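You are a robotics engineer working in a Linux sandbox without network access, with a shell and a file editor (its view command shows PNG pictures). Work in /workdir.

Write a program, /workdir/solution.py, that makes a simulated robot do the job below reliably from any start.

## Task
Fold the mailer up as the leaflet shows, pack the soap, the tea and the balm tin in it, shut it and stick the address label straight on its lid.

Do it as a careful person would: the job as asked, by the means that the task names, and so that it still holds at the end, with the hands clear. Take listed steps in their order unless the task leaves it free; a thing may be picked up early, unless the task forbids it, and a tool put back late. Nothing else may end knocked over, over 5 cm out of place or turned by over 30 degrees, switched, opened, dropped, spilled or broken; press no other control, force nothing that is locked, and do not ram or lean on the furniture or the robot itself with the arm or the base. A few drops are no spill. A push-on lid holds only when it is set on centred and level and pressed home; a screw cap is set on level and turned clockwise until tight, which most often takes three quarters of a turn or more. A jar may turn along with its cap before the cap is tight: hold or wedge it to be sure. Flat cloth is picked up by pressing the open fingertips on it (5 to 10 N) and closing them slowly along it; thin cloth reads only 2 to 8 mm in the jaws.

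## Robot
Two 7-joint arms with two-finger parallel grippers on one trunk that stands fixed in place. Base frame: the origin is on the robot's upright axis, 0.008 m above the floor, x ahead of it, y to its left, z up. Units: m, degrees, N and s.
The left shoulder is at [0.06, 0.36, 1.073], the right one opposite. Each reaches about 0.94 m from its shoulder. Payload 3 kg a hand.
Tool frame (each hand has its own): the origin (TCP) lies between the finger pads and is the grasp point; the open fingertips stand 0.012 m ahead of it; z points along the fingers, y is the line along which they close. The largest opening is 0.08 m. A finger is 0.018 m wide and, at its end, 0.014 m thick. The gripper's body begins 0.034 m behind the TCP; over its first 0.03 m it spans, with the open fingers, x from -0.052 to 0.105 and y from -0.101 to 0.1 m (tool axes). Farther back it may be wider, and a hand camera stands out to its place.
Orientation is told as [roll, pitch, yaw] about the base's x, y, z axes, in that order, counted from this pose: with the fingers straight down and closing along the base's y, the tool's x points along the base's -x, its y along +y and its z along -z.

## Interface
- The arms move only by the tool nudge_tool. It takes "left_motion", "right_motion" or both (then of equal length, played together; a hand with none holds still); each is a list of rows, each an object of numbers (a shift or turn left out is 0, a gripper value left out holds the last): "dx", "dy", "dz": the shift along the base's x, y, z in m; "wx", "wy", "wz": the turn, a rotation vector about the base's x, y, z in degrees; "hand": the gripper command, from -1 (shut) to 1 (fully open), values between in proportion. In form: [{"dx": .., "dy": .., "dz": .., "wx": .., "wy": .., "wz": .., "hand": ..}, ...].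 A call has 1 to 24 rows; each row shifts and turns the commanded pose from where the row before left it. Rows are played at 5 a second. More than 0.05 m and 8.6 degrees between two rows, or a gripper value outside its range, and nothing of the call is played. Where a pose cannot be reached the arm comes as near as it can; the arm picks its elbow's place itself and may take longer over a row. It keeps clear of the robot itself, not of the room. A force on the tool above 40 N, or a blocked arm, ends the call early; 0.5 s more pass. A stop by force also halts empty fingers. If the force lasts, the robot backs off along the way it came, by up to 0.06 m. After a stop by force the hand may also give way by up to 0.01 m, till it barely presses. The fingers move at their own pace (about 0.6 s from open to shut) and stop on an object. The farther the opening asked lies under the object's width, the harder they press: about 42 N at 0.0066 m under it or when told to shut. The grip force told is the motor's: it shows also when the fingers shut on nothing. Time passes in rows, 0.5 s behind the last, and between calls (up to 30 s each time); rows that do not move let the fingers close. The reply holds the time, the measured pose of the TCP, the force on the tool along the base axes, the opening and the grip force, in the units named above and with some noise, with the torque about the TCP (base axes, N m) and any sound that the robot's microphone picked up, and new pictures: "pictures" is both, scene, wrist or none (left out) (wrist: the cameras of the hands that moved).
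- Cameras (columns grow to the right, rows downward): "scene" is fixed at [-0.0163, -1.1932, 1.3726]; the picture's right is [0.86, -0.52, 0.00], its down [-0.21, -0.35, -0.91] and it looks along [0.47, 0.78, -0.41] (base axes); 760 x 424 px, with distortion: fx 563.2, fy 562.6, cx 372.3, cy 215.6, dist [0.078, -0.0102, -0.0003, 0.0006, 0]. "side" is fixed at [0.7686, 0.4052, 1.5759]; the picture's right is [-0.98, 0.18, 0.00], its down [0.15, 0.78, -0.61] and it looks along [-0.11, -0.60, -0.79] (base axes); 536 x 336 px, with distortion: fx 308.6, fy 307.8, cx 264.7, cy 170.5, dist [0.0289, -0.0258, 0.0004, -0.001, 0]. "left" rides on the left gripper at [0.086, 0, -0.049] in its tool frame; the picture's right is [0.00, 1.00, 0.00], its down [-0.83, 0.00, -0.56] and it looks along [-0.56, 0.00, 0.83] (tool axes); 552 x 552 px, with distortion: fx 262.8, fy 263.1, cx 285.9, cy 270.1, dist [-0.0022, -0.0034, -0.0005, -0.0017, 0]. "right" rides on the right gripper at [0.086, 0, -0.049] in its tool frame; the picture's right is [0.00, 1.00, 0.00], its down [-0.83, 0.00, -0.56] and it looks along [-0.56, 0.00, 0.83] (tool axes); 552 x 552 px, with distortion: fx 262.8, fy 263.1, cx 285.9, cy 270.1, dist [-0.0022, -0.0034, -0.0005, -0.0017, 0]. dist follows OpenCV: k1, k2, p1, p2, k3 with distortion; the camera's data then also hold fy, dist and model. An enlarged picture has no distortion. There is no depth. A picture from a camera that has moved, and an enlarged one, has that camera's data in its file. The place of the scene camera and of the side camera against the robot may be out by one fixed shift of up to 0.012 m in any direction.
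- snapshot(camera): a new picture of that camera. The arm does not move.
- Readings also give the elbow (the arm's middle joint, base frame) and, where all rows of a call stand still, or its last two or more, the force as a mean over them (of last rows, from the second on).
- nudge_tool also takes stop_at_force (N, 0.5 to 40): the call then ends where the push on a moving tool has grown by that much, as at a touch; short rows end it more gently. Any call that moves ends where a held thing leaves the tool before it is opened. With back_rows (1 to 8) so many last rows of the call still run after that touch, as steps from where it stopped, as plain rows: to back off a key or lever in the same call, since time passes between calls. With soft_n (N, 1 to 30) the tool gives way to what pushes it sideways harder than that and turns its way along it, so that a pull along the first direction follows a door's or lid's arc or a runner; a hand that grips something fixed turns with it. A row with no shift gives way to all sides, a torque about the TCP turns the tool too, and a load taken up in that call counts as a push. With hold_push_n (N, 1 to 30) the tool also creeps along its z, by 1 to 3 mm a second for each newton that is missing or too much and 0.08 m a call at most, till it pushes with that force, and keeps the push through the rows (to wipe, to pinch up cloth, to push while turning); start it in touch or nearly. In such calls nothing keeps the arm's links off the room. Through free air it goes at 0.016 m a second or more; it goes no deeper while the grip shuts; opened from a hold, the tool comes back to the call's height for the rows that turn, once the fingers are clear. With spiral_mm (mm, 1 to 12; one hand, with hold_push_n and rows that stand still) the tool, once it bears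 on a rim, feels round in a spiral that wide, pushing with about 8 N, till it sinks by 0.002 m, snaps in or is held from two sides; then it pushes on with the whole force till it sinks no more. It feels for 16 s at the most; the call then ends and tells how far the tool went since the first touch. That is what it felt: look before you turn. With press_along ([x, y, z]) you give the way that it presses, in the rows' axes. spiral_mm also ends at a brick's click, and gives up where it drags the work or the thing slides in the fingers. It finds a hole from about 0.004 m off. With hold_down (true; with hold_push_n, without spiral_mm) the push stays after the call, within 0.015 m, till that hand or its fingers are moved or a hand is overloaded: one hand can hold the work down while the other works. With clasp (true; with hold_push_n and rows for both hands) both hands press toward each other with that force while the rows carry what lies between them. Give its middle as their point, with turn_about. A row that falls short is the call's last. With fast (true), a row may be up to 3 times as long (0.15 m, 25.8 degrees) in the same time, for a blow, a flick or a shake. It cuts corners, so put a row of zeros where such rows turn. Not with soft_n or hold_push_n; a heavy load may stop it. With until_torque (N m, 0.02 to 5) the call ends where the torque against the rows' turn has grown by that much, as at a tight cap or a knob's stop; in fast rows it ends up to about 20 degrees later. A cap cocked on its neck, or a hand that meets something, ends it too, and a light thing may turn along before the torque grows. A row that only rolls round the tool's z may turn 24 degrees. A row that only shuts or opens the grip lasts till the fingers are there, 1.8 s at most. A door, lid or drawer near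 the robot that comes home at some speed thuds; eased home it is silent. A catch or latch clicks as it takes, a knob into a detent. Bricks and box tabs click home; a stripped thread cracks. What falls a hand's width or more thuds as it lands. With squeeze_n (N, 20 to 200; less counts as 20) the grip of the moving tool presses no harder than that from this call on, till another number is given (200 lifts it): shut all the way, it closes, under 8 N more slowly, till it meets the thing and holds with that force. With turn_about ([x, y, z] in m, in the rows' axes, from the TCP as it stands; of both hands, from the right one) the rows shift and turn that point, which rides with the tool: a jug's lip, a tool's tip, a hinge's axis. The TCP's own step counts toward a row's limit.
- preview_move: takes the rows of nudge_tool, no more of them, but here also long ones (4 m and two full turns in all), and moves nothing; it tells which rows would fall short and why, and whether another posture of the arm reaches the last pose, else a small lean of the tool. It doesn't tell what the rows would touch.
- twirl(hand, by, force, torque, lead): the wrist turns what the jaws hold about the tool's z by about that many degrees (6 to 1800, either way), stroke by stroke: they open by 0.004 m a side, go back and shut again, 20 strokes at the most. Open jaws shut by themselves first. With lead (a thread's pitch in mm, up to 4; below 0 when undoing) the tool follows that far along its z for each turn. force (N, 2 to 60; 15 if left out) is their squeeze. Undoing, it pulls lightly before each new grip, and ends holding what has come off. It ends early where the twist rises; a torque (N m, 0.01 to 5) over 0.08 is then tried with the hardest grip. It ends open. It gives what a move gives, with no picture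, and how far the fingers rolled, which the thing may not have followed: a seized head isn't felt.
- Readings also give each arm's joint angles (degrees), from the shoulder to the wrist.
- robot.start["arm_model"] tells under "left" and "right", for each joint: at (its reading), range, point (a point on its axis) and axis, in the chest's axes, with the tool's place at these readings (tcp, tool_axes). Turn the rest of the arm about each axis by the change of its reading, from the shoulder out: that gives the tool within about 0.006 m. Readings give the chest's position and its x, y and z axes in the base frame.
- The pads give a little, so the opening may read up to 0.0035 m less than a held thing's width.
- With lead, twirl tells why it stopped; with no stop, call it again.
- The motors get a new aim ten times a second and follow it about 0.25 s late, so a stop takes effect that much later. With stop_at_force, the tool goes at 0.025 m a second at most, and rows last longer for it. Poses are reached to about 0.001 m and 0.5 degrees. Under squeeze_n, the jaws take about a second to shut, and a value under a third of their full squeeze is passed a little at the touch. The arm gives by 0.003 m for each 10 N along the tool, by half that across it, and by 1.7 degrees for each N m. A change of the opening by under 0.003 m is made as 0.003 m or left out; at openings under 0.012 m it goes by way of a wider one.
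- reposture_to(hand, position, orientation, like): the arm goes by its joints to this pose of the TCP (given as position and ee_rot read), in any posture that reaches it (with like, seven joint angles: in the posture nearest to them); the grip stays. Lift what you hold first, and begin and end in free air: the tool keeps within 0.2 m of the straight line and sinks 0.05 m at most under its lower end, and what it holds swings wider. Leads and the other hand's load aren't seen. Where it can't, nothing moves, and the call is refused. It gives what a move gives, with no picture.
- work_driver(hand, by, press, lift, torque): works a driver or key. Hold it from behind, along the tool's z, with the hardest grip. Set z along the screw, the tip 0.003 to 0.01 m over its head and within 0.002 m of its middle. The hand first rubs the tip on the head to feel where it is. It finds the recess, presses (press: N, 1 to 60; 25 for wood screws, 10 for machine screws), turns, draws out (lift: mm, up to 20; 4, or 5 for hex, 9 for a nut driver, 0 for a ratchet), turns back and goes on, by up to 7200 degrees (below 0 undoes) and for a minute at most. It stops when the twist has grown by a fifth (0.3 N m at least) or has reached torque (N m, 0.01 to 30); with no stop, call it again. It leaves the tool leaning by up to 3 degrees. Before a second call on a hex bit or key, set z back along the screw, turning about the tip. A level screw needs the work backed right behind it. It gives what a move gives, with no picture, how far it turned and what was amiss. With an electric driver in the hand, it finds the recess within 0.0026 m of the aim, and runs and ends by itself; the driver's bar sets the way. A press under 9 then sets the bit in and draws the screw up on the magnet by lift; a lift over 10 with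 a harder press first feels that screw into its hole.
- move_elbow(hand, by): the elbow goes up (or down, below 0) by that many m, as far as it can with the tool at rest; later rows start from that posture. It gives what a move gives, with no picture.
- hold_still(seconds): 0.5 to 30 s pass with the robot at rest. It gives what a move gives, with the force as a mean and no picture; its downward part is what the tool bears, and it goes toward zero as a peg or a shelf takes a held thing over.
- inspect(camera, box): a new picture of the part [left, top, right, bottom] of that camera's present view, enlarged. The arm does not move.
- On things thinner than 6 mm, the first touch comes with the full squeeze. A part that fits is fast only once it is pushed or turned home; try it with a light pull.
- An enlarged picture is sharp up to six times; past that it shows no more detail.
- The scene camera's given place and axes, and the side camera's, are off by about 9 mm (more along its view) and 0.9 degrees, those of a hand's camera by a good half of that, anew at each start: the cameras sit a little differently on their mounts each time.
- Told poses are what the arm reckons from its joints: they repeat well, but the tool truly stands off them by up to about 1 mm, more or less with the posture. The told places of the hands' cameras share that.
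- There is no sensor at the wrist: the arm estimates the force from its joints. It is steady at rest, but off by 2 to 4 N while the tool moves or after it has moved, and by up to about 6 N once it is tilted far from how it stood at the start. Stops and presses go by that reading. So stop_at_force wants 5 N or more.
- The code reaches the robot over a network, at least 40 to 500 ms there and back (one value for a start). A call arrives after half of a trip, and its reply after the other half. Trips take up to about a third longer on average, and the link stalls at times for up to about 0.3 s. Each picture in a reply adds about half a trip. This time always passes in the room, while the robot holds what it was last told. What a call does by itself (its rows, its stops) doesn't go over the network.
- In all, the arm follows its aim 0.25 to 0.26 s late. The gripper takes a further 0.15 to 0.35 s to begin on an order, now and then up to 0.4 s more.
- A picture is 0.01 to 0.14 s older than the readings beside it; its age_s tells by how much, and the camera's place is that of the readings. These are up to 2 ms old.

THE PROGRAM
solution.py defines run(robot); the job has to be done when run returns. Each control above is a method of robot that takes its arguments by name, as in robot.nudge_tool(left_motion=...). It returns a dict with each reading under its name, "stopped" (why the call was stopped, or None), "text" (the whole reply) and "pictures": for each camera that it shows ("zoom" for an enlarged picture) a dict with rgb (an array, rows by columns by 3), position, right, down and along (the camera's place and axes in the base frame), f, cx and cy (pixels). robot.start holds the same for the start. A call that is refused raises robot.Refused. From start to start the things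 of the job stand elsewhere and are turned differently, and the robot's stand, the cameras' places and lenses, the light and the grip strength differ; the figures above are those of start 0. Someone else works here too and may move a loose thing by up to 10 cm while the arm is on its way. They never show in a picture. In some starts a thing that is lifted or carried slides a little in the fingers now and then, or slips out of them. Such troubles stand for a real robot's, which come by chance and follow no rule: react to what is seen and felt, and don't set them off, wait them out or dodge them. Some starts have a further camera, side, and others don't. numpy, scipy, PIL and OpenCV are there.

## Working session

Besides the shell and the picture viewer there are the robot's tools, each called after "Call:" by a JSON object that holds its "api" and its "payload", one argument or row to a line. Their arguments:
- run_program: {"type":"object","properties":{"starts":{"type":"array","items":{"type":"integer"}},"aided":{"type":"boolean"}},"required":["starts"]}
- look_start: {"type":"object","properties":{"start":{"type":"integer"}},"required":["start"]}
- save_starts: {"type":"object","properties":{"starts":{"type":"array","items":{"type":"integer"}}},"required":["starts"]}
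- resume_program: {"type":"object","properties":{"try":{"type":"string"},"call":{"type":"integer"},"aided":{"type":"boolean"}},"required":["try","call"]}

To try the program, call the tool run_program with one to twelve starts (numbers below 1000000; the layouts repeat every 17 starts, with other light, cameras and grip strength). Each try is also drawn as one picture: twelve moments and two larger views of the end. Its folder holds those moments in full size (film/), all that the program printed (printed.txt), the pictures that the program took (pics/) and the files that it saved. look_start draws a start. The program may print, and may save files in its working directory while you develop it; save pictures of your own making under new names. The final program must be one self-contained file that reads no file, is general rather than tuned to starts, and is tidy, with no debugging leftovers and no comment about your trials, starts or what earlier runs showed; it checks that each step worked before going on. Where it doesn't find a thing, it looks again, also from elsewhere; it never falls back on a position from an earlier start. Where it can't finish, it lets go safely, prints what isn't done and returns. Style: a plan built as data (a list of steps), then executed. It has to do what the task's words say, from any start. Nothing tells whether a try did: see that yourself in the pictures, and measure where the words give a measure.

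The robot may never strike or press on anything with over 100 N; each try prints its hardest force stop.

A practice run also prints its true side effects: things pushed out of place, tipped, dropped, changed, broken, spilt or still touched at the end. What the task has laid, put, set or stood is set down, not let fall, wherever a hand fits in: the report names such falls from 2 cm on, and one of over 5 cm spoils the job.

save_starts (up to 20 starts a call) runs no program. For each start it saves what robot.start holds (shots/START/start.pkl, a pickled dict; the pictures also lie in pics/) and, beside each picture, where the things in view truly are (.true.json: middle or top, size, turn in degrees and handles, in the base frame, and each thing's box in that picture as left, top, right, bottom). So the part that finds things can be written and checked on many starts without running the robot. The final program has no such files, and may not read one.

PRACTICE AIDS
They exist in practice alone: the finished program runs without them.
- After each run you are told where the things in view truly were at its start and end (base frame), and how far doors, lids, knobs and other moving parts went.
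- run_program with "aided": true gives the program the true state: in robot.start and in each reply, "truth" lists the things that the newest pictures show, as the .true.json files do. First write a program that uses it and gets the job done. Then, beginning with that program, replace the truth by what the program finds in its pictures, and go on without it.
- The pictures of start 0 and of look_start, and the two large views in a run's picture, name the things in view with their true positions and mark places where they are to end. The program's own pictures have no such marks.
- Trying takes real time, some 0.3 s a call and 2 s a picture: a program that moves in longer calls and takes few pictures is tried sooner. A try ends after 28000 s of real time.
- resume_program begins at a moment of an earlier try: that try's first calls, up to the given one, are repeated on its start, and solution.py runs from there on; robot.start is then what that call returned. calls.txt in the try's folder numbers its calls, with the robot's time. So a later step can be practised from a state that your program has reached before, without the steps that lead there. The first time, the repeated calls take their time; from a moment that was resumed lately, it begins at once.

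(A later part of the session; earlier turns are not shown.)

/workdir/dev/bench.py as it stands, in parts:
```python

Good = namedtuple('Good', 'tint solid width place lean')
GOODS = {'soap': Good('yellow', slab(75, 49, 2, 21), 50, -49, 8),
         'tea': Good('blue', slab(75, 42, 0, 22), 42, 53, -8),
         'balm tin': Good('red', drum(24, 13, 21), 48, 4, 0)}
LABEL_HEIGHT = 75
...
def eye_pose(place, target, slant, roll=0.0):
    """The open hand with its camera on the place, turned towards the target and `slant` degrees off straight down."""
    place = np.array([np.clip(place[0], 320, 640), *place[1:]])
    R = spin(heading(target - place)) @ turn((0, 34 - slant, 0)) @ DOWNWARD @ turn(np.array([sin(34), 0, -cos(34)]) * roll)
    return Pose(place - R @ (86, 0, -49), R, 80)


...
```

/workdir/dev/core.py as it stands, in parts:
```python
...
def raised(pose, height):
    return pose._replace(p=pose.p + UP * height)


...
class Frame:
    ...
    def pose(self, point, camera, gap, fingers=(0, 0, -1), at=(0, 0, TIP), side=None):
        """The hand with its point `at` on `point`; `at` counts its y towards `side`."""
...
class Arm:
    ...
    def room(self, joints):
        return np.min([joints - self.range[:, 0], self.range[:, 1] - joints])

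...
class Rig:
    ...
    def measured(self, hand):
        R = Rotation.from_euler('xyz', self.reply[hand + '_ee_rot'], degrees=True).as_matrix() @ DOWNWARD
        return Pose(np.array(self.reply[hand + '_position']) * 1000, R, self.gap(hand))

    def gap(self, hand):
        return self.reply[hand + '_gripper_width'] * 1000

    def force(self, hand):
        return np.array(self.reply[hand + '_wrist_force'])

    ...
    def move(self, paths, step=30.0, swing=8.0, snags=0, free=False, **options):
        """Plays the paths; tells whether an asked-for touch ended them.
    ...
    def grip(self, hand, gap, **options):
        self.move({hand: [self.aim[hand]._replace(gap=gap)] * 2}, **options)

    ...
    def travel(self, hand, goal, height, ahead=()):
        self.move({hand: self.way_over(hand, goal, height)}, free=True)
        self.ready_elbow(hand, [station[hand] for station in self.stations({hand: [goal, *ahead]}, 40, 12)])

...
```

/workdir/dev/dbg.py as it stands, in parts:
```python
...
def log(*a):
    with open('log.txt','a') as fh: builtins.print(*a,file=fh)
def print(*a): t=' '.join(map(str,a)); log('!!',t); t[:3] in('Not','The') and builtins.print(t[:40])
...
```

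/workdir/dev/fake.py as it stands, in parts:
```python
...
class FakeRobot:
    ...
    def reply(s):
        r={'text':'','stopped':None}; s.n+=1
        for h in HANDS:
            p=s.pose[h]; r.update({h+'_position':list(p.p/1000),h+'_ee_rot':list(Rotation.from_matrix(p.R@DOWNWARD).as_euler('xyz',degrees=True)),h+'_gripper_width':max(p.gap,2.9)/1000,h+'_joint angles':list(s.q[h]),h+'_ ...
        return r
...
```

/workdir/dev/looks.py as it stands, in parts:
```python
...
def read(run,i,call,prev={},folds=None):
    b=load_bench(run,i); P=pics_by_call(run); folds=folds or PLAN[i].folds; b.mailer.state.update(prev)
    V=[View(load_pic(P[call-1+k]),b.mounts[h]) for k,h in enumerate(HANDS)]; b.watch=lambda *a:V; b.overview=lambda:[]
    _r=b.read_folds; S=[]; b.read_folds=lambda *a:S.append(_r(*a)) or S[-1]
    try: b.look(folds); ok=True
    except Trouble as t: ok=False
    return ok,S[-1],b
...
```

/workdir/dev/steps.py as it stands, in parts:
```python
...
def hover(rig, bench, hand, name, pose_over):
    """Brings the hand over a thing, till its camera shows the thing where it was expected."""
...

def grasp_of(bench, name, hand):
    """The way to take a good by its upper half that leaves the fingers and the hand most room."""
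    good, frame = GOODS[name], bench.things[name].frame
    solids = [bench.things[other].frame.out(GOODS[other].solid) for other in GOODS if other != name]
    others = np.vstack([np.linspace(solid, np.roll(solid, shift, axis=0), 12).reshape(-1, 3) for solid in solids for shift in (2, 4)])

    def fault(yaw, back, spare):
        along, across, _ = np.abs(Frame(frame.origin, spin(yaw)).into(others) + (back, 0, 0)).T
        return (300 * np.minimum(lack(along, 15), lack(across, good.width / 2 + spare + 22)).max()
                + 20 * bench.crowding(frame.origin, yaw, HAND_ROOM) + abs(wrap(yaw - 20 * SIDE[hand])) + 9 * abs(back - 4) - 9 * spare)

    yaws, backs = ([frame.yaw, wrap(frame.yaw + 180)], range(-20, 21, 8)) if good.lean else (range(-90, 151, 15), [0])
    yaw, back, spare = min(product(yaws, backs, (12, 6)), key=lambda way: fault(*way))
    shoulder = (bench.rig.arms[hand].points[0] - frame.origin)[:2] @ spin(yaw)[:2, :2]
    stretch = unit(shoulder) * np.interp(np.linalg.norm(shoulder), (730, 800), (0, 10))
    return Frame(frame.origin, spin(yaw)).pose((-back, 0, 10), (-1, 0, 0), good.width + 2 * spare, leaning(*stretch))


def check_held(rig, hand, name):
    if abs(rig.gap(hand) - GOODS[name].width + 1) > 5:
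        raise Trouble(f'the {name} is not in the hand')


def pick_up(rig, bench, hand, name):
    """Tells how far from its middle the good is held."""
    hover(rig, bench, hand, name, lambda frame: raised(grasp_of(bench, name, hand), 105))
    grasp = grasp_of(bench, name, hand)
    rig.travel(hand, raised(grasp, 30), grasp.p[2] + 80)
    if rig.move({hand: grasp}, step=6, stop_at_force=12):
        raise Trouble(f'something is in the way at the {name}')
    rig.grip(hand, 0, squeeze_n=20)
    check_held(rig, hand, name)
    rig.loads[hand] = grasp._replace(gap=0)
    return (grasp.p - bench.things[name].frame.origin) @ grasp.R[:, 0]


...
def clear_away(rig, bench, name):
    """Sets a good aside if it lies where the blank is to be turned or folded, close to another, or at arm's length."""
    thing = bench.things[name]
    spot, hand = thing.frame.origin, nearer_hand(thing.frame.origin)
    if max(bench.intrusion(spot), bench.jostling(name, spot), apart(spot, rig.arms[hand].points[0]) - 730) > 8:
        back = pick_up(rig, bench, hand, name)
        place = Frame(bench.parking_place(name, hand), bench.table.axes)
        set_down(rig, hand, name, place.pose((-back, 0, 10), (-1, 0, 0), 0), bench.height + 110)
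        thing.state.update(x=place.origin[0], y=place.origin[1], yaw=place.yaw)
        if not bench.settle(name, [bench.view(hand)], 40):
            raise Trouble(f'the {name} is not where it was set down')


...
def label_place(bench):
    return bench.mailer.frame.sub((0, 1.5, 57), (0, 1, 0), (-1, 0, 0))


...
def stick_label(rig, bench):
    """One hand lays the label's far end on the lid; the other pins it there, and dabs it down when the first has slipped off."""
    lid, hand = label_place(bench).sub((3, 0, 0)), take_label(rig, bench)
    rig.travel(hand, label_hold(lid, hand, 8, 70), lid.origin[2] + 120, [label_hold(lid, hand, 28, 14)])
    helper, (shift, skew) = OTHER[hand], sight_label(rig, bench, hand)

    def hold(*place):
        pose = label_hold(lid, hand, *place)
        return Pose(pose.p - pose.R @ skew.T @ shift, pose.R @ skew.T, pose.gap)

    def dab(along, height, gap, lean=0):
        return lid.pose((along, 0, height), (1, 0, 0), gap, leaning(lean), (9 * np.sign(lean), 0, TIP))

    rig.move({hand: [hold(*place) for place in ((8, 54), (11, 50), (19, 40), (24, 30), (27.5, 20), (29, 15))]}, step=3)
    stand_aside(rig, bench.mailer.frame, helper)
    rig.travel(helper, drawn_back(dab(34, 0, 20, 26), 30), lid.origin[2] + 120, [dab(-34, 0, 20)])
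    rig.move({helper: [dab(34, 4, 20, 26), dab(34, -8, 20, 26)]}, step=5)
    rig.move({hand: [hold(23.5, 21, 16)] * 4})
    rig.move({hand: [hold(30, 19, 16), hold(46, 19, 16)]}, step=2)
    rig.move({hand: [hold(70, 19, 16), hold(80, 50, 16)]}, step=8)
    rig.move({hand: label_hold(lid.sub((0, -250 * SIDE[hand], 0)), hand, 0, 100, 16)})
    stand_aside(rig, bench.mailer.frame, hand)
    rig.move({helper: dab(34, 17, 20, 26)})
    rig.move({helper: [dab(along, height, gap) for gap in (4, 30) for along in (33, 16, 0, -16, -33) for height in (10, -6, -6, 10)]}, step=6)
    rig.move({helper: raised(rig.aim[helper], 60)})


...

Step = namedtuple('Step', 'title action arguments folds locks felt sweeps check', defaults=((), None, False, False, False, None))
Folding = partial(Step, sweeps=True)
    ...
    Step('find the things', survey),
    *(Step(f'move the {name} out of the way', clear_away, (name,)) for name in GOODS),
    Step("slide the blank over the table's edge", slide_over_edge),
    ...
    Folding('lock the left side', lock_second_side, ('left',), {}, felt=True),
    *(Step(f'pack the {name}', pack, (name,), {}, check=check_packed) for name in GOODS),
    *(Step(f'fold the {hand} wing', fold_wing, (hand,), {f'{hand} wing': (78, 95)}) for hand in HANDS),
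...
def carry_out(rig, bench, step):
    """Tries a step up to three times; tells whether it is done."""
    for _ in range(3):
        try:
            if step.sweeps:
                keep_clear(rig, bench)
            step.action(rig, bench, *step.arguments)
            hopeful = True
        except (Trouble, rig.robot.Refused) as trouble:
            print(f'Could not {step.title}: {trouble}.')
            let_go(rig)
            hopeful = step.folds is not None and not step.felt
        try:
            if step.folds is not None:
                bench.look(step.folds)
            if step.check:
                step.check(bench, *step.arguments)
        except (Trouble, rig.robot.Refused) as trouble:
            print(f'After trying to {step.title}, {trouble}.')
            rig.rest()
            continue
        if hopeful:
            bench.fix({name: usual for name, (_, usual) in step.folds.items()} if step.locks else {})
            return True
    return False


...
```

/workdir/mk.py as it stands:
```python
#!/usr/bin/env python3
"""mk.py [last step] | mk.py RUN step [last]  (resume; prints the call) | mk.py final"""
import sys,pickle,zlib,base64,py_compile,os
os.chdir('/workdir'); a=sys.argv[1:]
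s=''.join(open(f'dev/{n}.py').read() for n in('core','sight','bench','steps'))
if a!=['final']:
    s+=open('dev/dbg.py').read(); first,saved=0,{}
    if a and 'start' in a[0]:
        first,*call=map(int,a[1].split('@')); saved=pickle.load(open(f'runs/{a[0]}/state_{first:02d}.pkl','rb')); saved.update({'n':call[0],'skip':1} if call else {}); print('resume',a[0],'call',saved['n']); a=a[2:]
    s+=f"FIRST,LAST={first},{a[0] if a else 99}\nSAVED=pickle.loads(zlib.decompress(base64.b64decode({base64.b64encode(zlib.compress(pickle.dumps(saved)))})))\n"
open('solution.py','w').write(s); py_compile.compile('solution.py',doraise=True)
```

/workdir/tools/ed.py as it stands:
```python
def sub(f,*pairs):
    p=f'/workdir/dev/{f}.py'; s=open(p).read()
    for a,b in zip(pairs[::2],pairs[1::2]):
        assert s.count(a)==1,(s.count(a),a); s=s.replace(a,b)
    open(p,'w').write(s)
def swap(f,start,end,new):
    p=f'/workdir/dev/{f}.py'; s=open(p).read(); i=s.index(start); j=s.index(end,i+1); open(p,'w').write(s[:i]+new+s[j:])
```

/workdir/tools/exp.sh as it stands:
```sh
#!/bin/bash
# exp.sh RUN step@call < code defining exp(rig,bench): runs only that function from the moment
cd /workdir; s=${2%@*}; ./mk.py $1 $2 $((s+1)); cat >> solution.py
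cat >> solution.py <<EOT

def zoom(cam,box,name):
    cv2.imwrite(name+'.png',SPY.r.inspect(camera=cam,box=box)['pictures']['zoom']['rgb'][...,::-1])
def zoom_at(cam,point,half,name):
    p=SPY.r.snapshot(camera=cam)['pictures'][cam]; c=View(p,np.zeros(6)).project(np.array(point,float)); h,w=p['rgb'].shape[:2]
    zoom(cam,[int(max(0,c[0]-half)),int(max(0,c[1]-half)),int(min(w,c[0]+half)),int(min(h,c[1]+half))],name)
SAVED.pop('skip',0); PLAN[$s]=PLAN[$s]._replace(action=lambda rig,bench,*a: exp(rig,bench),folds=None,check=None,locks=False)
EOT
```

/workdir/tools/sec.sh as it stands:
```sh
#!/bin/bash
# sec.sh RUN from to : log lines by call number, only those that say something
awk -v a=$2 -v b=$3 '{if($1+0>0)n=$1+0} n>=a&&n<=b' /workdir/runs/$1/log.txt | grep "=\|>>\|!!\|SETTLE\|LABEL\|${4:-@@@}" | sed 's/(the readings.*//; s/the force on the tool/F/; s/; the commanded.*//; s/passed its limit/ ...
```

View /workdir/runs/106_start26/film.png

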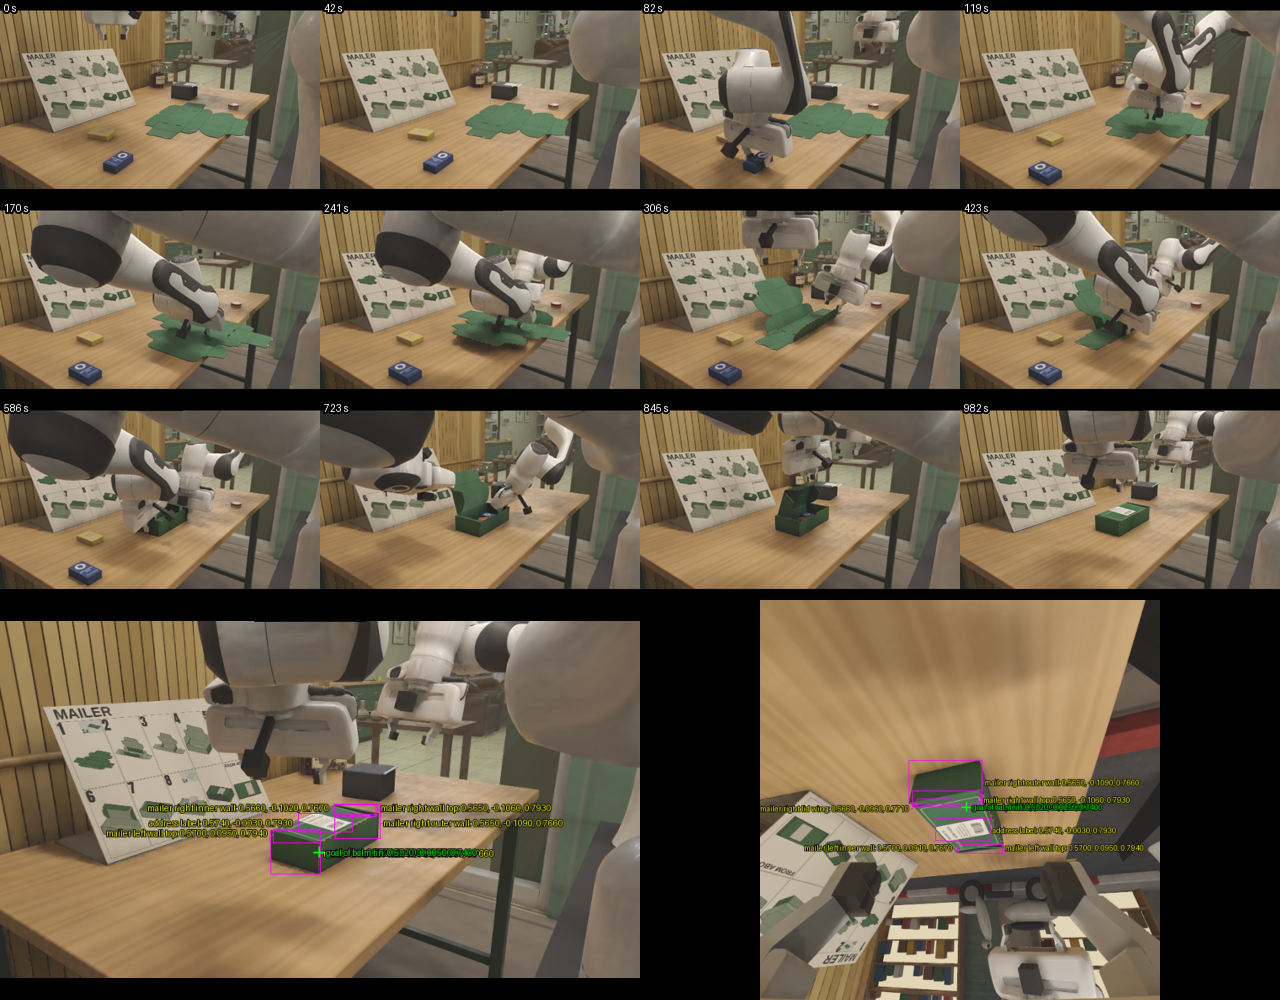

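```bash
cd /workdir && grep -H '^table' runs/09*_start20/log.txt runs/09*start25/log.txt; sed -n 7,14p runs/093_start20/log.txt; sed -n 7,22p runs/106_start25/log.txt; python - <<'E'
import json,glob
f=sorted(glob.glob('/workdir/shots/*/pics/*true.json'))[0]
for t in (lambda d: d if isinstance(d,list) else d.get('things',d))(json.load(open(f))):
    if t['name'] in('soap','tea','balm tin'): print(t)
E
cat > /tmp/lift.py <<'E'
def exp(rig,bench):
    if hasattr(bench,'once'): raise SystemExit
    bench.once=1; h='left'; rig.aim[h]=rig.aim[h]._replace(gap=0); p0=rig.aim[h]
    def say(t): x=SPY.T['soap']; log('=',t,(np.array(x['centre'])*1000-rig.measured(h).p)@rig.aim[h].R,x['centre'][2],x.get('tilt'),round(rig.gap(h),1),rig.reply[h+'_finger_force'],rig.force(h))
    say('start')
    rig.travel('right',eye_pose(p0.p+(-30,-200,70),p0.p,72),bench.height+200)
    zoom_at('right',p0.p,60,'grasp'); say('zoom')
    for z in (2,4,8,14):
        rig.move({h:raised(p0,z)}); say(z)
    zoom_at('right',p0.p,60,'lifted')
    rig.move({h:raised(p0,110)}); say(110)
E
tools/exp.sh 106_start20 1@32 < /tmp/lift.py
```

```text
runs/091_start20/log.txt:table [306.    0.  734.4] 6.9 box [532.  32.] turn [516.  32.] flat [392. -72.]
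runs/092_start20/log.txt:table [306.2   0.  734.7] 7.0 box [548.  40.] turn [516.  28.] flat [488. -72.] edge [396. -76.]
runs/093_start20/log.txt:table [305.9   0.  734.7] 6.9 box [540.  60.] turn [508.  60.] flat [488. -68.] edge [392. -76.]
runs/093_start25/log.txt:table [432.8   0.  742. ] -6.1 box [560.   0.] turn [624.   0.] flat [504. -72.] edge [504. -76.]
 27 LOOK 0.96 off 0,-1 0 t0 t=-0
table [305.9   0.  734.7] 6.9 box [540.  60.] turn [508.  60.] flat [488. -68.] edge [392. -76.]
== 1 move the soap out of the way (call 27)
 29 SETTLE soap True 0.74 [482. 223.] [-1.1  2. ]
 32 pick_up/grip  |0,-1 0 t0|| g49.6 
 35 set_down/grip  |0,-1 0 t0|| g53.6 
 37 SETTLE soap True 0.67 [584. 337.] [-1.6 -1.1]
== 2 move the tea out of the way (call 37)
 19 SETTLE label True 0.70 [ 785. -531.] [-2.2  0.2]
 22 LOOK 0.97 off -0,-0 -0 t0 t=0
table [432.9   0.  742.1] -6.1 box [560.   0.] turn [624.   0.] flat [504. -72.] edge [504. -76.]
== 1 move the soap out of the way (call 22)
 24 SETTLE soap True 0.72 [538. 169.] [-0.1 -1. ]
 28 pick_up/grip  |-0,-0 -0 t0|| g50.0 
 29 set_down/travel  |-0,-0 -0 t0|| >>heard: thud | stopped in row 9 (left hand): the held thing left the tool; the commanded pose is now the measur
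!! Could not move the soap out of the way: the soap is not in the hand.
 31 let_go/grip  |-0,-0 -0 t0|| g25.2 
 33 let_go/grip  |-0,-0 -0 t0|| g79.5 
 41 hover/travel  |-0,-0 -0 t0|-2,3,4| 
 43 SETTLE soap True 0.69 [588. 209.] [-0.9 -1.4]
 45 SETTLE soap True 0.74 [588. 209.] [-0.5 -0.6]
 48 pick_up/grip  |-0,-0 -0 t0|| g50.0 
 51 set_down/grip  |-0,-0 -0 t0|| g53.6 
 53 SETTLE soap True 0.75 [668. 280.] [-0.4 -0. ]
{'name': 'soap', 'centre': [0.547, 0.117, 0.743], 'size': [0.076, 0.05, 0.022], 'yaw': 62.0, 'tilt': 0, 'foot_top_z': [0.732, 0.754], 'box': [203, 134, 286, 212]}
{'name': 'tea', 'centre': [0.832, 0.137, 0.743], 'size': [0.042, 0.075, 0.022], 'yaw': -127.0, 'tilt': 0, 'foot_top_z': [0.732, 0.754], 'box': [250, 328, 297, 371]}
{'name': 'balm tin', 'centre': [0.717, -0.559, 0.743], 'size': [0.048, 0.048, 0.021], 'yaw': 5.0, 'tilt': 0, 'foot_top_z': [0.732, 0.753]}
resume 106_start20 call 32
```

Call:
{"api": "resume_program", "payload": {
  "try": "106_start20",
  "call": 32,
  "aided": true
}}

```text
start 20: the program ran to its end; ended at 66 s after 12 calls; force stops 0; side effects: soap was let fall 2 cm into its place; picture: runs/107_start20/film.png
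truly, at the start (base frame, m): mailer middle [0.441, -0.097, 0.736], turned -113.0 degrees; soap middle [0.481, 0.225, 0.746], turned 98.0 degrees; mailer inside top [0.445, -0.099, 0.738], turned -113.0 degrees; tea middle [0.47, 0.327, 0.746], turned -155.0 degrees; balm tin middle [0.47, -0.493, 0.745], turned 102.0 degrees; address label middle [0.653, -0.361, 0.81], turned -67.0 degrees; mailer left inner wall middle [0.517, 0.079, 0.736], turned to 0.0 degrees (shut 90.0, open 0.0); mailer left wall top middle [0.505, 0.052, 0.736], turned to 0.0 degrees (shut 90.0, open 0.0); mailer left outer wall middle [0.493, 0.023, 0.736], turned to -0.0 degrees (shut 90.0, open 0.0); mailer left back ear middle [0.562, -0.015, 0.736], turned to 0.0 degrees (shut 90.0, open 0.0); label feeder middle [0.69, -0.345, 0.772], turned -67.0 degrees; leaflet middle [0.816, 0.218, 0.867], turned -75.0 degrees; mailer left front ear middle [0.417, 0.047, 0.736], turned to -0.0 degrees (shut 90.0, open 0.0); mailer left lid wing middle [0.632, -0.057, 0.736], turned to 0.0 degrees (shut 90.0, open 0.0); mailer right lid wing middle [0.543, -0.263, 0.736], turned to 0.0 degrees (shut 90.0, open 0.0); mailer right back ear middle [0.465, -0.241, 0.736], turned to 0.0 degrees (shut 90.0, open 0.0)
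truly, at the end (base frame, m): mailer middle [0.441, -0.097, 0.736], turned -113.0 degrees; soap middle [0.485, 0.226, 0.746], turned 82.0 degrees; mailer inside top [0.445, -0.099, 0.738], turned -113.0 degrees; tea middle [0.47, 0.327, 0.746], turned -155.0 degrees; balm tin middle [0.47, -0.493, 0.745], turned 102.0 degrees; address label middle [0.653, -0.361, 0.81], turned -67.0 degrees; mailer left inner wall middle [0.517, 0.079, 0.736], turned to -0.0 degrees (shut 90.0, open 0.0); mailer left wall top middle [0.505, 0.052, 0.736], turned to -0.0 degrees (shut 90.0, open 0.0); mailer left front ear middle [0.417, 0.047, 0.736], turned to 0.0 degrees (shut 90.0, open 0.0); mailer left outer wall middle [0.493, 0.023, 0.736], turned to 0.0 degrees (shut 90.0, open 0.0); mailer left back ear middle [0.562, -0.015, 0.736], turned to 0.0 degrees (shut 90.0, open 0.0); mailer front wall middle [0.368, -0.066, 0.736], turned to 0.0 degrees (shut 90.0, open 0.0); mailer left lid wing middle [0.632, -0.057, 0.736], turned to 0.0 degrees (shut 90.0, open 0.0); mailer back wall middle [0.515, -0.129, 0.736], turned to -0.0 degrees (shut 90.0, open 0.0); mailer lid middle [0.587, -0.16, 0.736], turned to 0.0 degrees (shut 90.0, open 0.0); leaflet middle [0.816, 0.218, 0.867], turned -75.0 degrees
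truly, parts that move: mailer left inner wall turns from 90 (shut) to 0 (open) degrees: 0 at the start, 0 to 0 on the way, -0 at the end; mailer left wall top turns from 90 (shut) to 0 (open) degrees: 0 at the start, 0 to 0 on the way, -0 at the end; mailer left outer wall turns from 90 (shut) to 0 (open) degrees: -0 at the start, -0 to -0 on the way, 0 at the end; mailer left back ear turns from 90 (shut) to 0 (open) degrees: 0 at the start, 0 to 0 on the way, 0 at the end; mailer left front ear turns from 90 (shut) to 0 (open) degrees: -0 at the start, -0 to -0 on the way, 0 at the end; mailer left lid wing turns from 90 (shut) to 0 (open) degrees: 0 at the start, 0 to 0 on the way, 0 at the end; mailer right lid wing turns from 90 (shut) to 0 (open) degrees: 0 at the start, 0 to 0 on the way, 0 at the end; mailer right back ear turns from 90 (shut) to 0 (open) degrees: 0 at the start, 0 to 0 on the way, 0 at the end
Not done: move the tea out of the way; m
```

```bash
cd /workdir && tools/sec.sh 107_start20 0 70 | head -14; python -c "
import cv2,numpy as np
a=[cv2.resize(cv2.imread(f'runs/107_start20/{n}.png'),(420,420)) for n in('grasp','lifted')]; cv2.imwrite('/tmp/a.png',np.hstack(a))"
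```

```text
== 1 move the soap out of the way (call 32)
= start [-2.1 -0.1 10.4] 0.746 0 49.6 22.0 [-0.1  0.4  0. ]
= zoom [-2.1  0.  10.3] 0.746 0 49.6 22.0 [-1.6  1.3 -0.1]
= 2 [-2.2 -0.2 10.5] 0.748 0 49.6 21.9 [-1.3  0.9 -1.4]
= 4 [-2.1 -0.2 10.6] 0.75 0 49.6 21.9 [-1.2  1.  -1.3]
= 8 [-2.2  0.2 10.7] 0.754 0 49.6 22.3 [-1.6  0.5 -1.9]
= 14 [-2.1  0.2 10.5] 0.76 0 49.6 22.1 [-1.3  0.9 -1.6]
 39 <lambda>/exp  |0,-2 0 t0|| >>stopped in row 4 (left hand): the held thing left the tool
= 110 [ -1.8   3.  120.8] 0.746 0 0.0 14.2 [-0.6 -0.8 -2.1]
!! stopped before 2 call 40
!! Not done: move the tea out of the way; move the balm tin out of the way; slide the blank over the table's edge; break the back crease; slide the bl
```

View /tmp/a.png

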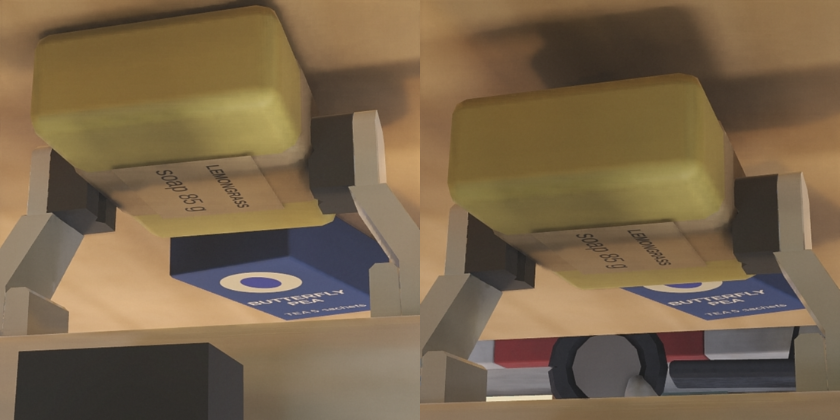

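```bash
cd /workdir && for r in 093 106; do sed -n '32,35p' runs/${r}_start20/calls.txt | cut -c1-420; sed -n '/^3[1-4] /p' runs/${r}_start20/joints.txt; done; grep -c 'not in the hand' runs/09[0-3]*/log.txt runs/106*/log.txt; grep -h 'pick_up/grip' runs/09[0-3]*/log.txt runs/106*/log.txt | wc -l
```

```text
32 53.1 s nudge_tool
33 57.2 s nudge_tool
34 59.7 s nudge_tool
35 61.1 s nudge_tool
31 nudge  -43   41   50  139  -72   32  -16|-108   68  115  155  -56   74  -23 clear_away/pick_up
32 nudge  -43   41   50  139  -72   32  -16|-108   68  115  155  -56   74  -23 pick_up/grip
33 nudge  -41   35   40  129  -46   31   41|-108   68  115  155  -56   74  -23 set_down/travel
34 nudge  -38   39   35  127  -49   29   44|-108   68  115  155  -56   74  -23 clear_away/set_down
32 52.9 s nudge_tool
33 54.3 s nudge_tool
34 57.8 s nudge_tool
35 59.2 s nudge_tool
31 nudge  -43   41   50  139  -71   32  -16|-108   67  115  154  -56   74  -23 clear_away/pick_up
32 nudge  -43   41   50  139  -71   32  -16|-108   67  115  154  -55   74  -23 pick_up/grip
33 nudge  -59   30   69  144  -53   36  -25|-108   67  115  154  -55   74  -23 set_down/travel
34 nudge  -42   36   40  129  -46   31   42|-108   67  115  154  -56   74  -23 set_down/travel
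runs/090_start24/log.txt:0
runs/091_start17/log.txt:0
runs/091_start18/log.txt:0
runs/091_start19/log.txt:0
runs/091_start20/log.txt:0
runs/091_start21/log.txt:0
runs/091_start22/log.txt:0
runs/092_start17/log.txt:0
runs/092_start19/log.txt:1
runs/092_start20/log.txt:1
runs/092_start22/log.txt:0
runs/093_start17/log.txt:0
runs/093_start20/log.txt:0
runs/093_start23/log.txt:0
runs/093_start25/log.txt:1
runs/106_start20/log.txt:3
runs/106_start25/log.txt:1
runs/106_start26/log.txt:0
runs/106_start27/log.txt:0
69
```

```bash
cd /workdir && for r in 092_start19 092_start20 093_start25; do echo $r; grep -B4 -A0 'not in the hand' runs/$r/log.txt | cut -c1-170; done
```

```text
092_start19
table [304.6   0.  743.1] 1.3 box [572.  96.] turn [524.  80.] flat [508.  12.] edge [384. -76.]
== 1 move the soap out of the way (call 27)
 29 SETTLE soap True 0.72 [578. 353.] [-0.6  0.7]
 32 pick_up/grip  |-0,1 0 t0|| g0.0 
!! Could not move the soap out of the way: the soap is not in the hand.
092_start20
== 18 pack the balm tin (call 336)
 338 SETTLE balm tin True 0.88 [ 472. -493.] [-2.3 -0.1]
 341 pick_up/grip  |1,-2 -1 t0|| g46.4 
 342 pack/travel  |1,-2 -1 t0|| >>stopped in row 12 (right hand): the held thing left the tool; the commanded pose is now the measured one
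!! Could not pack the balm tin: the balm tin is not in the hand.
093_start25
== 1 move the soap out of the way (call 22)
 24 SETTLE soap True 0.68 [539. 169.] [-0.6 -0.8]
 28 pick_up/grip  |-0,-0 -0 t0|| g50.0 
 29 set_down/travel  |-0,-0 -0 t0|| >>stopped in row 5 (left hand): the held thing left the tool; the commanded pose is now the measured one
!! Could not move the soap out of the way: the soap is not in the hand.
```

```bash
cd /workdir && python - <<'E'
exec(open('/workdir/tools/ed.py').read())
sub('steps',
'''def grasp_of(bench, name, hand):
    """The way to take a good by its upper half that leaves the fingers and the hand most room."""''',
'''def grasp_of(bench, name, hand):
    """The way to take a good that leaves the fingers and the hand most room, with the fingertips on the table."""''',
"pose((-back, 0, 10), (-1, 0, 0), good.width + 2 * spare","pose((-back, 0, 0), (-1, 0, 0), good.width + 2 * spare",
'''def pick_up(rig, bench, hand, name):
    """Tells how far from its middle the good is held."""
    hover(rig, bench, hand, name, lambda frame: raised(grasp_of(bench, name, hand), 105))
    grasp = grasp_of(bench, name, hand)''',
'''def pick_up(rig, bench, hand, name, tip_height):
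    """Tells how far from its middle the good is held."""
    hover(rig, bench, hand, name, lambda frame: raised(grasp_of(bench, name, hand), 115))
    grasp = raised(grasp_of(bench, name, hand), tip_height)''',
'''    rig.grip(hand, 0, squeeze_n=20)
    check_held(rig, hand, name)
    rig.loads[hand] = grasp._replace(gap=0)
''','''    rig.grip(hand, 0, squeeze_n=GOODS[name].squeeze)
    check_held(rig, hand, name)
    rig.loads[hand] = rig.aim[hand]
    rig.move({hand: [raised(rig.aim[hand], height) for height in (2, 6, 12, 20, 30)]})
    check_held(rig, hand, name)
''',
"back = pick_up(rig, bench, hand, name)\n        place","back = pick_up(rig, bench, hand, name, 5)\n        place",
"place.pose((-back, 0, 10)","place.pose((-back, 0, 5)",
"back = pick_up(rig, bench, hand, name)\n    rig.travel","back = pick_up(rig, bench, hand, name, 10)\n    rig.travel",
"label_place(bench).sub((3, 0, 0)), take_label","label_place(bench), take_label",
"'title action arguments folds locks felt sweeps check', defaults=((), None, False, False, False, None))","'title action arguments folds locks felt sweeps check tries', defaults=((), None, False, False, False, None, 3))",
"clear_away, (name,)) for","clear_away, (name,), tries=6) for",
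"check=check_packed)","check=check_packed, tries=6)",
'''    """Tries a step up to three times; tells whether it is done."""
    for _ in range(3):''','''    """Tries a step till its checks pass or its tries are used up; tells whether it is done."""
    for _ in range(step.tries):''')
sub('bench',"'tint solid width place lean')","'tint solid width place lean squeeze')","50, -49, 8)","50, -49, 8, 30)","42, 53, -8)","42, 53, -8, 20)","48, 4, 0)","48, 4, 0, 30)")
E
./mk.py
```

```text
(no output)
```

Call:
{"api": "run_program", "payload": {
  "starts": [20,28,29,30],
  "aided": true
}}

```text
start 20: the program ran to its end; ended at 1220 s after 623 calls; force stops 0; side effects: none; picture: runs/108_start20/film.png
truly, at the start (base frame, m): mailer middle [0.441, -0.097, 0.736], turned -113.0 degrees; soap middle [0.481, 0.225, 0.746], turned 98.0 degrees; mailer inside top [0.445, -0.099, 0.738], turned -113.0 degrees; tea middle [0.47, 0.327, 0.746], turned -155.0 degrees; balm tin middle [0.47, -0.493, 0.745], turned 102.0 degrees; address label middle [0.653, -0.361, 0.81], turned -67.0 degrees; mailer left inner wall middle [0.517, 0.079, 0.736], turned to 0.0 degrees (shut 90.0, open 0.0); mailer left wall top middle [0.505, 0.052, 0.736], turned to 0.0 degrees (shut 90.0, open 0.0); mailer left outer wall middle [0.493, 0.023, 0.736], turned to -0.0 degrees (shut 90.0, open 0.0); mailer left back ear middle [0.562, -0.015, 0.736], turned to 0.0 degrees (shut 90.0, open 0.0); label feeder middle [0.69, -0.345, 0.772], turned -67.0 degrees; leaflet middle [0.816, 0.218, 0.867], turned -75.0 degrees; mailer left front ear middle [0.417, 0.047, 0.736], turned to -0.0 degrees (shut 90.0, open 0.0); mailer left lid wing middle [0.632, -0.057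, 0.736], turned to 0.0 degrees (shut 90.0, open 0.0); mailer right lid wing middle [0.543, -0.263, 0.736], turned to 0.0 degrees (shut 90.0, open 0.0); mailer right back ear middle [0.465, -0.241, 0.736], turned to 0.0 degrees (shut 90.0, open 0.0)
truly, at the end (base frame, m): mailer middle [0.517, 0.05, 0.736], turned -79.0 degrees; soap middle [0.507, 0.098, 0.749], turned -168.0 degrees; mailer inside top [0.521, 0.051, 0.738], turned -79.0 degrees; tea middle [0.526, -0.001, 0.749], turned -78.0 degrees; balm tin middle [0.515, 0.047, 0.748], turned 83.0 degrees; address label middle [0.519, 0.053, 0.791], turned -79.0 degrees; mailer left wall top middle [0.497, 0.149, 0.792], turned to 85.1 degrees (shut 90.0, open 0.0); mailer right wall top middle [0.536, -0.048, 0.792], turned to 84.7 degrees (shut 90.0, open 0.0); mailer right front ear middle [0.507, -0.054, 0.763], turned to 89.4 degrees (shut 90.0, open 0.0); mailer left outer wall middle [0.497, 0.152, 0.764], turned to 89.5 degrees (shut 90.0, open 0.0); mailer left front ear middle [0.468, 0.143, 0.763], turned to 89.4 degrees (shut 90.0, open 0.0); mailer left inner wall middle [0.498, 0.145, 0.765], turned to 94.1 degrees (shut 90.0, open 0.0); mailer left lid wing middle [0.5, 0.139, 0.769], turned to 94.3 degrees (shut 90.0, open 0.0); mailer right outer wall middle [0.537, -0.051, 0.764], turned to 89.5 degrees (shut 90.0, open 0.0); mailer right lid wing middle [0.535, -0.038, 0.769], turned to 94.2 degrees (shut 90.0, open 0.0); mailer right inner wall middle [0.535, -0.044, 0.765], turned to 94.6 degrees (shut 90.0, open 0.0)
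truly, parts that move: mailer left inner wall turns from 90 (shut) to 0 (open) degrees: 0 at the start, -0.3 to 106.8 on the way, 94.1 at the end; mailer left wall top turns from 90 (shut) to 0 (open) degrees: 0 at the start, -0.6 to 99.3 on the way, 85.1 at the end; mailer left outer wall turns from 90 (shut) to 0 (open) degrees: -0 at the start, -2.8 to 90.4 on the way, 89.5 at the end; mailer left back ear turns from 90 (shut) to 0 (open) degrees: 0 at the start, -9.3 to 149.3 on the way, 89.5 at the end; mailer left front ear turns from 90 (shut) to 0 (open) degrees: -0 at the start, -0.9 to 168.7 on the way, 89.4 at the end; mailer left lid wing turns from 90 (shut) to 0 (open) degrees: 0 at the start, -1.4 to 172 on the way, 94.3 at the end; mailer right lid wing turns from 90 (shut) to 0 (open) degrees: 0 at the start, -1.5 to 172 on the way, 94.2 at the end; mailer right back ear turns from 90 (shut) to 0 (open) degrees: 0 at the start, -9.3 to 151.9 on the way, 89.5 at the end
The mailer is folded, packed, shut and l

start 28: the program ran to its end; ended at 204 s after 141 calls; force stops 0; side effects: none; picture: runs/108_start28/film.png
truly, at the start (base frame, m): mailer middle [0.604, -0.078, 0.736], turned -146.0 degrees; soap middle [0.803, 0.237, 0.746], turned 65.0 degrees; mailer inside top [0.606, -0.081, 0.738], turned -146.0 degrees; tea middle [0.597, 0.367, 0.746], turned -47.0 degrees; balm tin middle [0.553, -0.455, 0.745], turned -34.0 degrees; address label middle [0.799, -0.372, 0.81], turned -61.0 degrees; mailer right lid wing middle [0.599, -0.273, 0.736], turned to 0.0 degrees (shut 90.0, open 0.0); mailer right back ear middle [0.545, -0.211, 0.736], turned to 0.0 degrees (shut 90.0, open 0.0); mailer front wall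 middle [0.559, -0.012, 0.736], turned to -0.0 degrees (shut 90.0, open 0.0); mailer left front ear middle [0.662, 0.056, 0.736], turned to -0.0 degrees (shut 90.0, open 0.0); mailer tuck flap middle [0.733, -0.272, 0.736], turned to -0.0 degrees (shut 90.0, open 0.0); mailer lid middle [0.691, -0.21, 0.736], turned to -0.0 degrees (shut 90.0, open 0.0); label feeder middle [0.834, -0.352, 0.772], turned -61.0 degrees; mailer right wall top middle [0.469, -0.168, 0.736], turned to -0.0 degrees (shut 90.0, open 0.0); mailer back wall middle [0.648, -0.145, 0.736], turned to -0.0 degrees (shut 90.0, open 0.0); mailer right inner wall middle [0.444, -0.184, 0.736], turned to -0.0 degrees (shut 90.0, open 0.0)
truly, at the end (base frame, m): mailer middle [0.604, -0.078, 0.736], turned -146.0 degrees; soap middle [0.803, 0.237, 0.746], turned 65.0 degrees; mailer inside top [0.606, -0.081, 0.738], turned -146.0 degrees; tea middle [0.597, 0.367, 0.746], turned -47.0 degrees; balm tin middle [0.553, -0.455, 0.745], turned -34.0 degrees; address label middle [0.799, -0.372, 0.81], turned -61.0 degrees; mailer right back ear middle [0.545, -0.211, 0.736], turned to 0.0 degrees (shut 90.0, open 0.0); mailer right inner wall middle [0.444, -0.184, 0.736], turned to -0.0 degrees (shut 90.0, open 0.0); mailer right lid wing middle [0.599, -0.272, 0.736], turned to 0.0 degrees (shut 90.0, open 0.0); mailer right wall top middle [0.469, -0.167, 0.736], turned to -0.0 degrees (shut 90.0, open 0.0); mailer right outer wall middle [0.495, -0.15, 0.736], turned to 0.0 degrees (shut 90.0, open 0.0); mailer right front ear middle [0.458, -0.08, 0.736], turned to 0.0 degrees (shut 90.0, open 0.0); mailer back wall middle [0.649, -0.144, 0.736], turned to -0.0 degrees (shut 90.0, open 0.0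); mailer lid middle [0.692, -0.209, 0.736], turned to 0.0 degrees (shut 90.0, open 0.0); mailer tuck flap middle [0.733, -0.272, 0.736], turned to -0.0 degrees (shut 90.0, open 0.0)
truly, parts that move: mailer right lid wing turns from 90 (shut) to 0 (open) degrees: 0 at the start, 0 to 0 on the way, 0 at the end; mailer right back ear turns from 90 (shut) to 0 (open) degrees: 0 at the start, 0 to 0 on the way, 0 at the end; mailer front wall turns from 90 (shut) to 0 (open) degrees: -0 at the start, -0 to -0 on the way, 0 at the end; mailer left front ear turns from 90 (shut) to 0 (open) degrees: -0 at the start, -0 to -0 on the way, 0 at the end; mailer tuck flap turns from 90 (shut) to 0 (open) degrees: -0 at the start, -0 to -0 on the way, -0 at the end; mailer lid turns from 90 (shut) to 0 (open) degrees: -0 at the start, -0 to -0 on the way, 0 at the end; mailer right wall top turns from 90 (shut) to 0 (open) degrees: -0 at the start, -0 to -0 on the way, -0 at the end; mailer back wall turns from 90 (shut) to 0 (open) degrees: -0 at the start, -0 to -0 on the way, -0 at the end
Not done: find the things; move the soap

start 29: the program ran to its end; ended at 1088 s after 491 calls; force stops 0; side effects: none; picture: runs/108_start29/film.png
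truly, at the start (base frame, m): mailer middle [0.611, -0.223, 0.733], turned 154.0 degrees; soap middle [0.533, 0.028, 0.742], turned -64.0 degrees; mailer inside top [0.609, -0.226, 0.734], turned 154.0 degrees; tea middle [0.615, 0.195, 0.742], turned -162.0 degrees; balm tin middle [0.495, -0.636, 0.742], turned -111.0 degrees; address label middle [0.724, -0.475, 0.806], turned -127.0 degrees; mailer tuck flap middle [0.509, -0.433, 0.733], turned to -0.0 degrees (shut 90.0, open 0.0); mailer lid middle [0.542, -0.366, 0.733], turned to -0.0 degrees (shut 90.0, open 0.0); mailer right lid wing middle [0.441, -0.317, 0.733], turned to 0.0 degrees (shut 90.0, open 0.0); mailer back wall middle [0.576, -0.295, 0.733], turned to -0.0 degrees (shut 90.0, open 0.0); mailer right back ear middle [0.466, -0.24, 0.733], turned to 0.0 degrees (shut 90.0, open 0.0); mailer left lid wing middle [0.642, -0.415, 0.733], turned to 0.0 degrees (shut 90.0, open 0.0); mailer left back ear middle [0.687, -0.347, 0.733], turned to 0.0 degrees (shut 90.0, open 0.0); mailer right outer wall middle [0.493, -0.166, 0.733], turned to -0.0 degrees (shut 90.0, open 0.0); mailer right front ear middle [0.534, -0.099, 0.733], turned to -0.0 degrees (shut 90.0, open 0.0); mailer right wall top middle [0.465, -0.152, 0.733], turned to 0.0 degrees (shut 90.0, open 0.0)
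truly, at the end (base frame, m): mailer middle [0.569, -0.003, 0.733], turned -91.0 degrees; soap middle [0.57, 0.046, 0.745], turned -1.0 degrees; mailer inside top [0.573, -0.003, 0.734], turned -91.0 degrees; tea middle [0.566, -0.057, 0.745], turned -91.0 degrees; balm tin middle [0.566, -0.006, 0.745], turned -127.0 degrees; address label middle [0.572, -0.001, 0.787], turned -92.0 degrees; mailer right wall top middle [0.567, -0.103, 0.788], turned to 84.9 degrees (shut 90.0, open 0.0); mailer left wall top middle [0.571, 0.097, 0.788], turned to 82.9 degrees (shut 90.0, open 0.0); mailer right front ear middle [0.537, -0.102, 0.759], turned to 89.4 degrees (shut 90.0, open 0.0); mailer left front ear middle [0.541, 0.098, 0.759], turned to 89.5 degrees (shut 90.0, open 0.0); mailer right outer wall middle [0.567, -0.106, 0.761], turned to 89.5 degrees (shut 90.0, open 0.0); mailer left outer wall middle [0.571, 0.101, 0.761], turned to 89.5 degrees (shut 90.0, open 0.0); mailer right inner wall middle [0.567, -0.099, 0.761], turned to 94.3 degrees (shut 90.0, open 0.0); mailer right lid wing middle [0.568, -0.093, 0.766], turned to 94.5 degrees (shut 90.0, open 0.0); mailer left inner wall middle [0.57, 0.094, 0.762], turned to 96.3 degrees (shut 90.0, open 0.0); mailer left lid wing middle [0.571, 0.087, 0.766], turned to 95.2 degrees (shut 90.0, open 0.0)
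truly, parts that move: mailer tuck flap turns from 90 (shut) to 0 (open) degrees: -0 at the start, -0.1 to 105.2 on the way, 88 at the end; mailer lid turns from 90 (shut) to 0 (open) degrees: -0 at the start, -38.4 to 91.5 on the way, 91.5 at the end; mailer right lid wing turns from 90 (shut) to 0 (open) degrees: 0 at the start, -1.4 to 172 on the way, 94.5 at the end; mailer back wall turns from 90 (shut) to 0 (open) degrees: -0 at the start, -0 to 140.3 on the way, 91.1 at the end; mailer right back ear turns from 90 (shut) to 0 (open) degrees: 0 at the start, -9.8 to 153.2 on the way, 89.5 at the end; mailer left lid wing turns from 90 (shut) to 0 (open) degrees: 0 at the start, -1.4 to 172 on the way, 95.2 at the end; mailer left back ear turns from 90 (shut) to 0 (open) degrees: 0 at the start, -9.8 to 148.4 on the way, 89.5 at the end; mailer right outer wall turns from 90 (shut) to 0 (open) degrees: -0 at the start, -1.3 to 90.4 on the way, 89.5 at the end
The mailer is folded, packed, shut and l

start 30: the program ran to its end; ended at 1006 s after 461 calls; force stops 0; side effects: none; picture: runs/108_start30/film.png
truly, at the start (base frame, m): mailer middle [0.638, -0.206, 0.739], turned -81.0 degrees; soap middle [0.755, 0.089, 0.749], turned -4.0 degrees; mailer inside top [0.642, -0.205, 0.741], turned -81.0 degrees; tea middle [0.702, 0.293, 0.749], turned -117.0 degrees; balm tin middle [0.605, -0.534, 0.748], turned 63.0 degrees; address label middle [0.738, -0.465, 0.813], turned -82.0 degrees; mailer left inner wall middle [0.606, -0.017, 0.739], turned to 0.0 degrees (shut 90.0, open 0.0); mailer left front ear middle [0.54, -0.098, 0.739], turned to -0.0 degrees (shut 90.0, open 0.0); mailer left wall top middle [0.611, -0.046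, 0.739], turned to 0.0 degrees (shut 90.0, open 0.0); mailer left outer wall middle [0.616, -0.077, 0.739], turned to -0.0 degrees (shut 90.0, open 0.0); mailer right front ear middle [0.58, -0.34, 0.739], turned to -0.0 degrees (shut 90.0, open 0.0); mailer left back ear middle [0.695, -0.072, 0.739], turned to 0.0 degrees (shut 90.0, open 0.0); mailer front wall middle [0.559, -0.219, 0.739], turned to -0.0 degrees (shut 90.0, open 0.0); mailer right outer wall middle [0.659, -0.335, 0.739], turned to -0.0 degrees (shut 90.0, open 0.0); mailer right wall top middle [0.664, -0.366, 0.739], turned to 0.0 degrees (shut 90.0, open 0.0); mailer right inner wall middle [0.669, -0.396, 0.739], turned to 0.0 degrees (shut 90.0, open 0.0)
truly, at the end (base frame, m): mailer middle [0.57, 0.002, 0.739], turned -88.0 degrees; soap middle [0.568, 0.048, 0.752], turned 4.0 degrees; mailer inside top [0.574, 0.002, 0.741], turned -88.0 degrees; tea middle [0.571, -0.053, 0.752], turned -88.0 degrees; balm tin middle [0.566, -0.002, 0.751], turned 50.0 degrees; address label middle [0.573, 0.004, 0.794], turned -89.0 degrees; mailer right wall top middle [0.574, -0.098, 0.794], turned to 87.6 degrees (shut 90.0, open 0.0); mailer left wall top middle [0.567, 0.102, 0.795], turned to 85.8 degrees (shut 90.0, open 0.0); mailer right front ear middle [0.544, -0.099, 0.766], turned to 89.4 degrees (shut 90.0, open 0.0); mailer left front ear middle [0.537, 0.101, 0.766], turned to 89.4 degrees (shut 90.0, open 0.0); mailer right outer wall middle [0.574, -0.102, 0.767], turned to 89.5 degrees (shut 90.0, open 0.0); mailer left outer wall middle [0.567, 0.105, 0.767], turned to 89.5 degrees (shut 90.0, open 0.0); mailer right lid wing middle [0.574, -0.088, 0.772], turned to 95.3 degrees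 (shut 90.0, open 0.0); mailer right inner wall middle [0.574, -0.094, 0.768], turned to 91.6 degrees (shut 90.0, open 0.0); mailer left inner wall middle [0.567, 0.098, 0.768], turned to 93.4 degrees (shut 90.0, open 0.0); mailer left lid wing middle [0.568, 0.092, 0.772], turned to 95.0 degrees (shut 90.0, open 0.0)
truly, parts that move: mailer left inner wall turns from 90 (shut) to 0 (open) degrees: 0 at the start, -0.1 to 104.8 on the way, 93.4 at the end; mailer left front ear turns from 90 (shut) to 0 (open) degrees: -0 at the start, -0.9 to 171.4 on the way, 89.4 at the end; mailer left wall top turns from 90 (shut) to 0 (open) degrees: 0 at the start, -0.4 to 99.2 on the way, 85.8 at the end; mailer left outer wall turns from 90 (shut) to 0 (open) degrees: -0 at the start, -2.6 to 90.4 on the way, 89.5 at the end; mailer right front ear turns from 90 (shut) to 0 (open) degrees: -0 at the start, -0.9 to 170.3 on the way, 89.4 at the end; mailer left back ear turns from 90 (shut) to 0 (open) degrees: 0 at the start, -8.7 to 154.2 on the way, 89.5 at the end; mailer front wall turns from 90 (shut) to 0 (open) degrees: -0 at the start, -0 to 89.9 on the way, 89.3 at the end; mailer right outer wall turns from 90 (shut) to 0 (open) degrees: -0 at the start, -2.3 to 90.3 on the way, 89.5 at the end
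The mailer is folded, packed, shut and l
```

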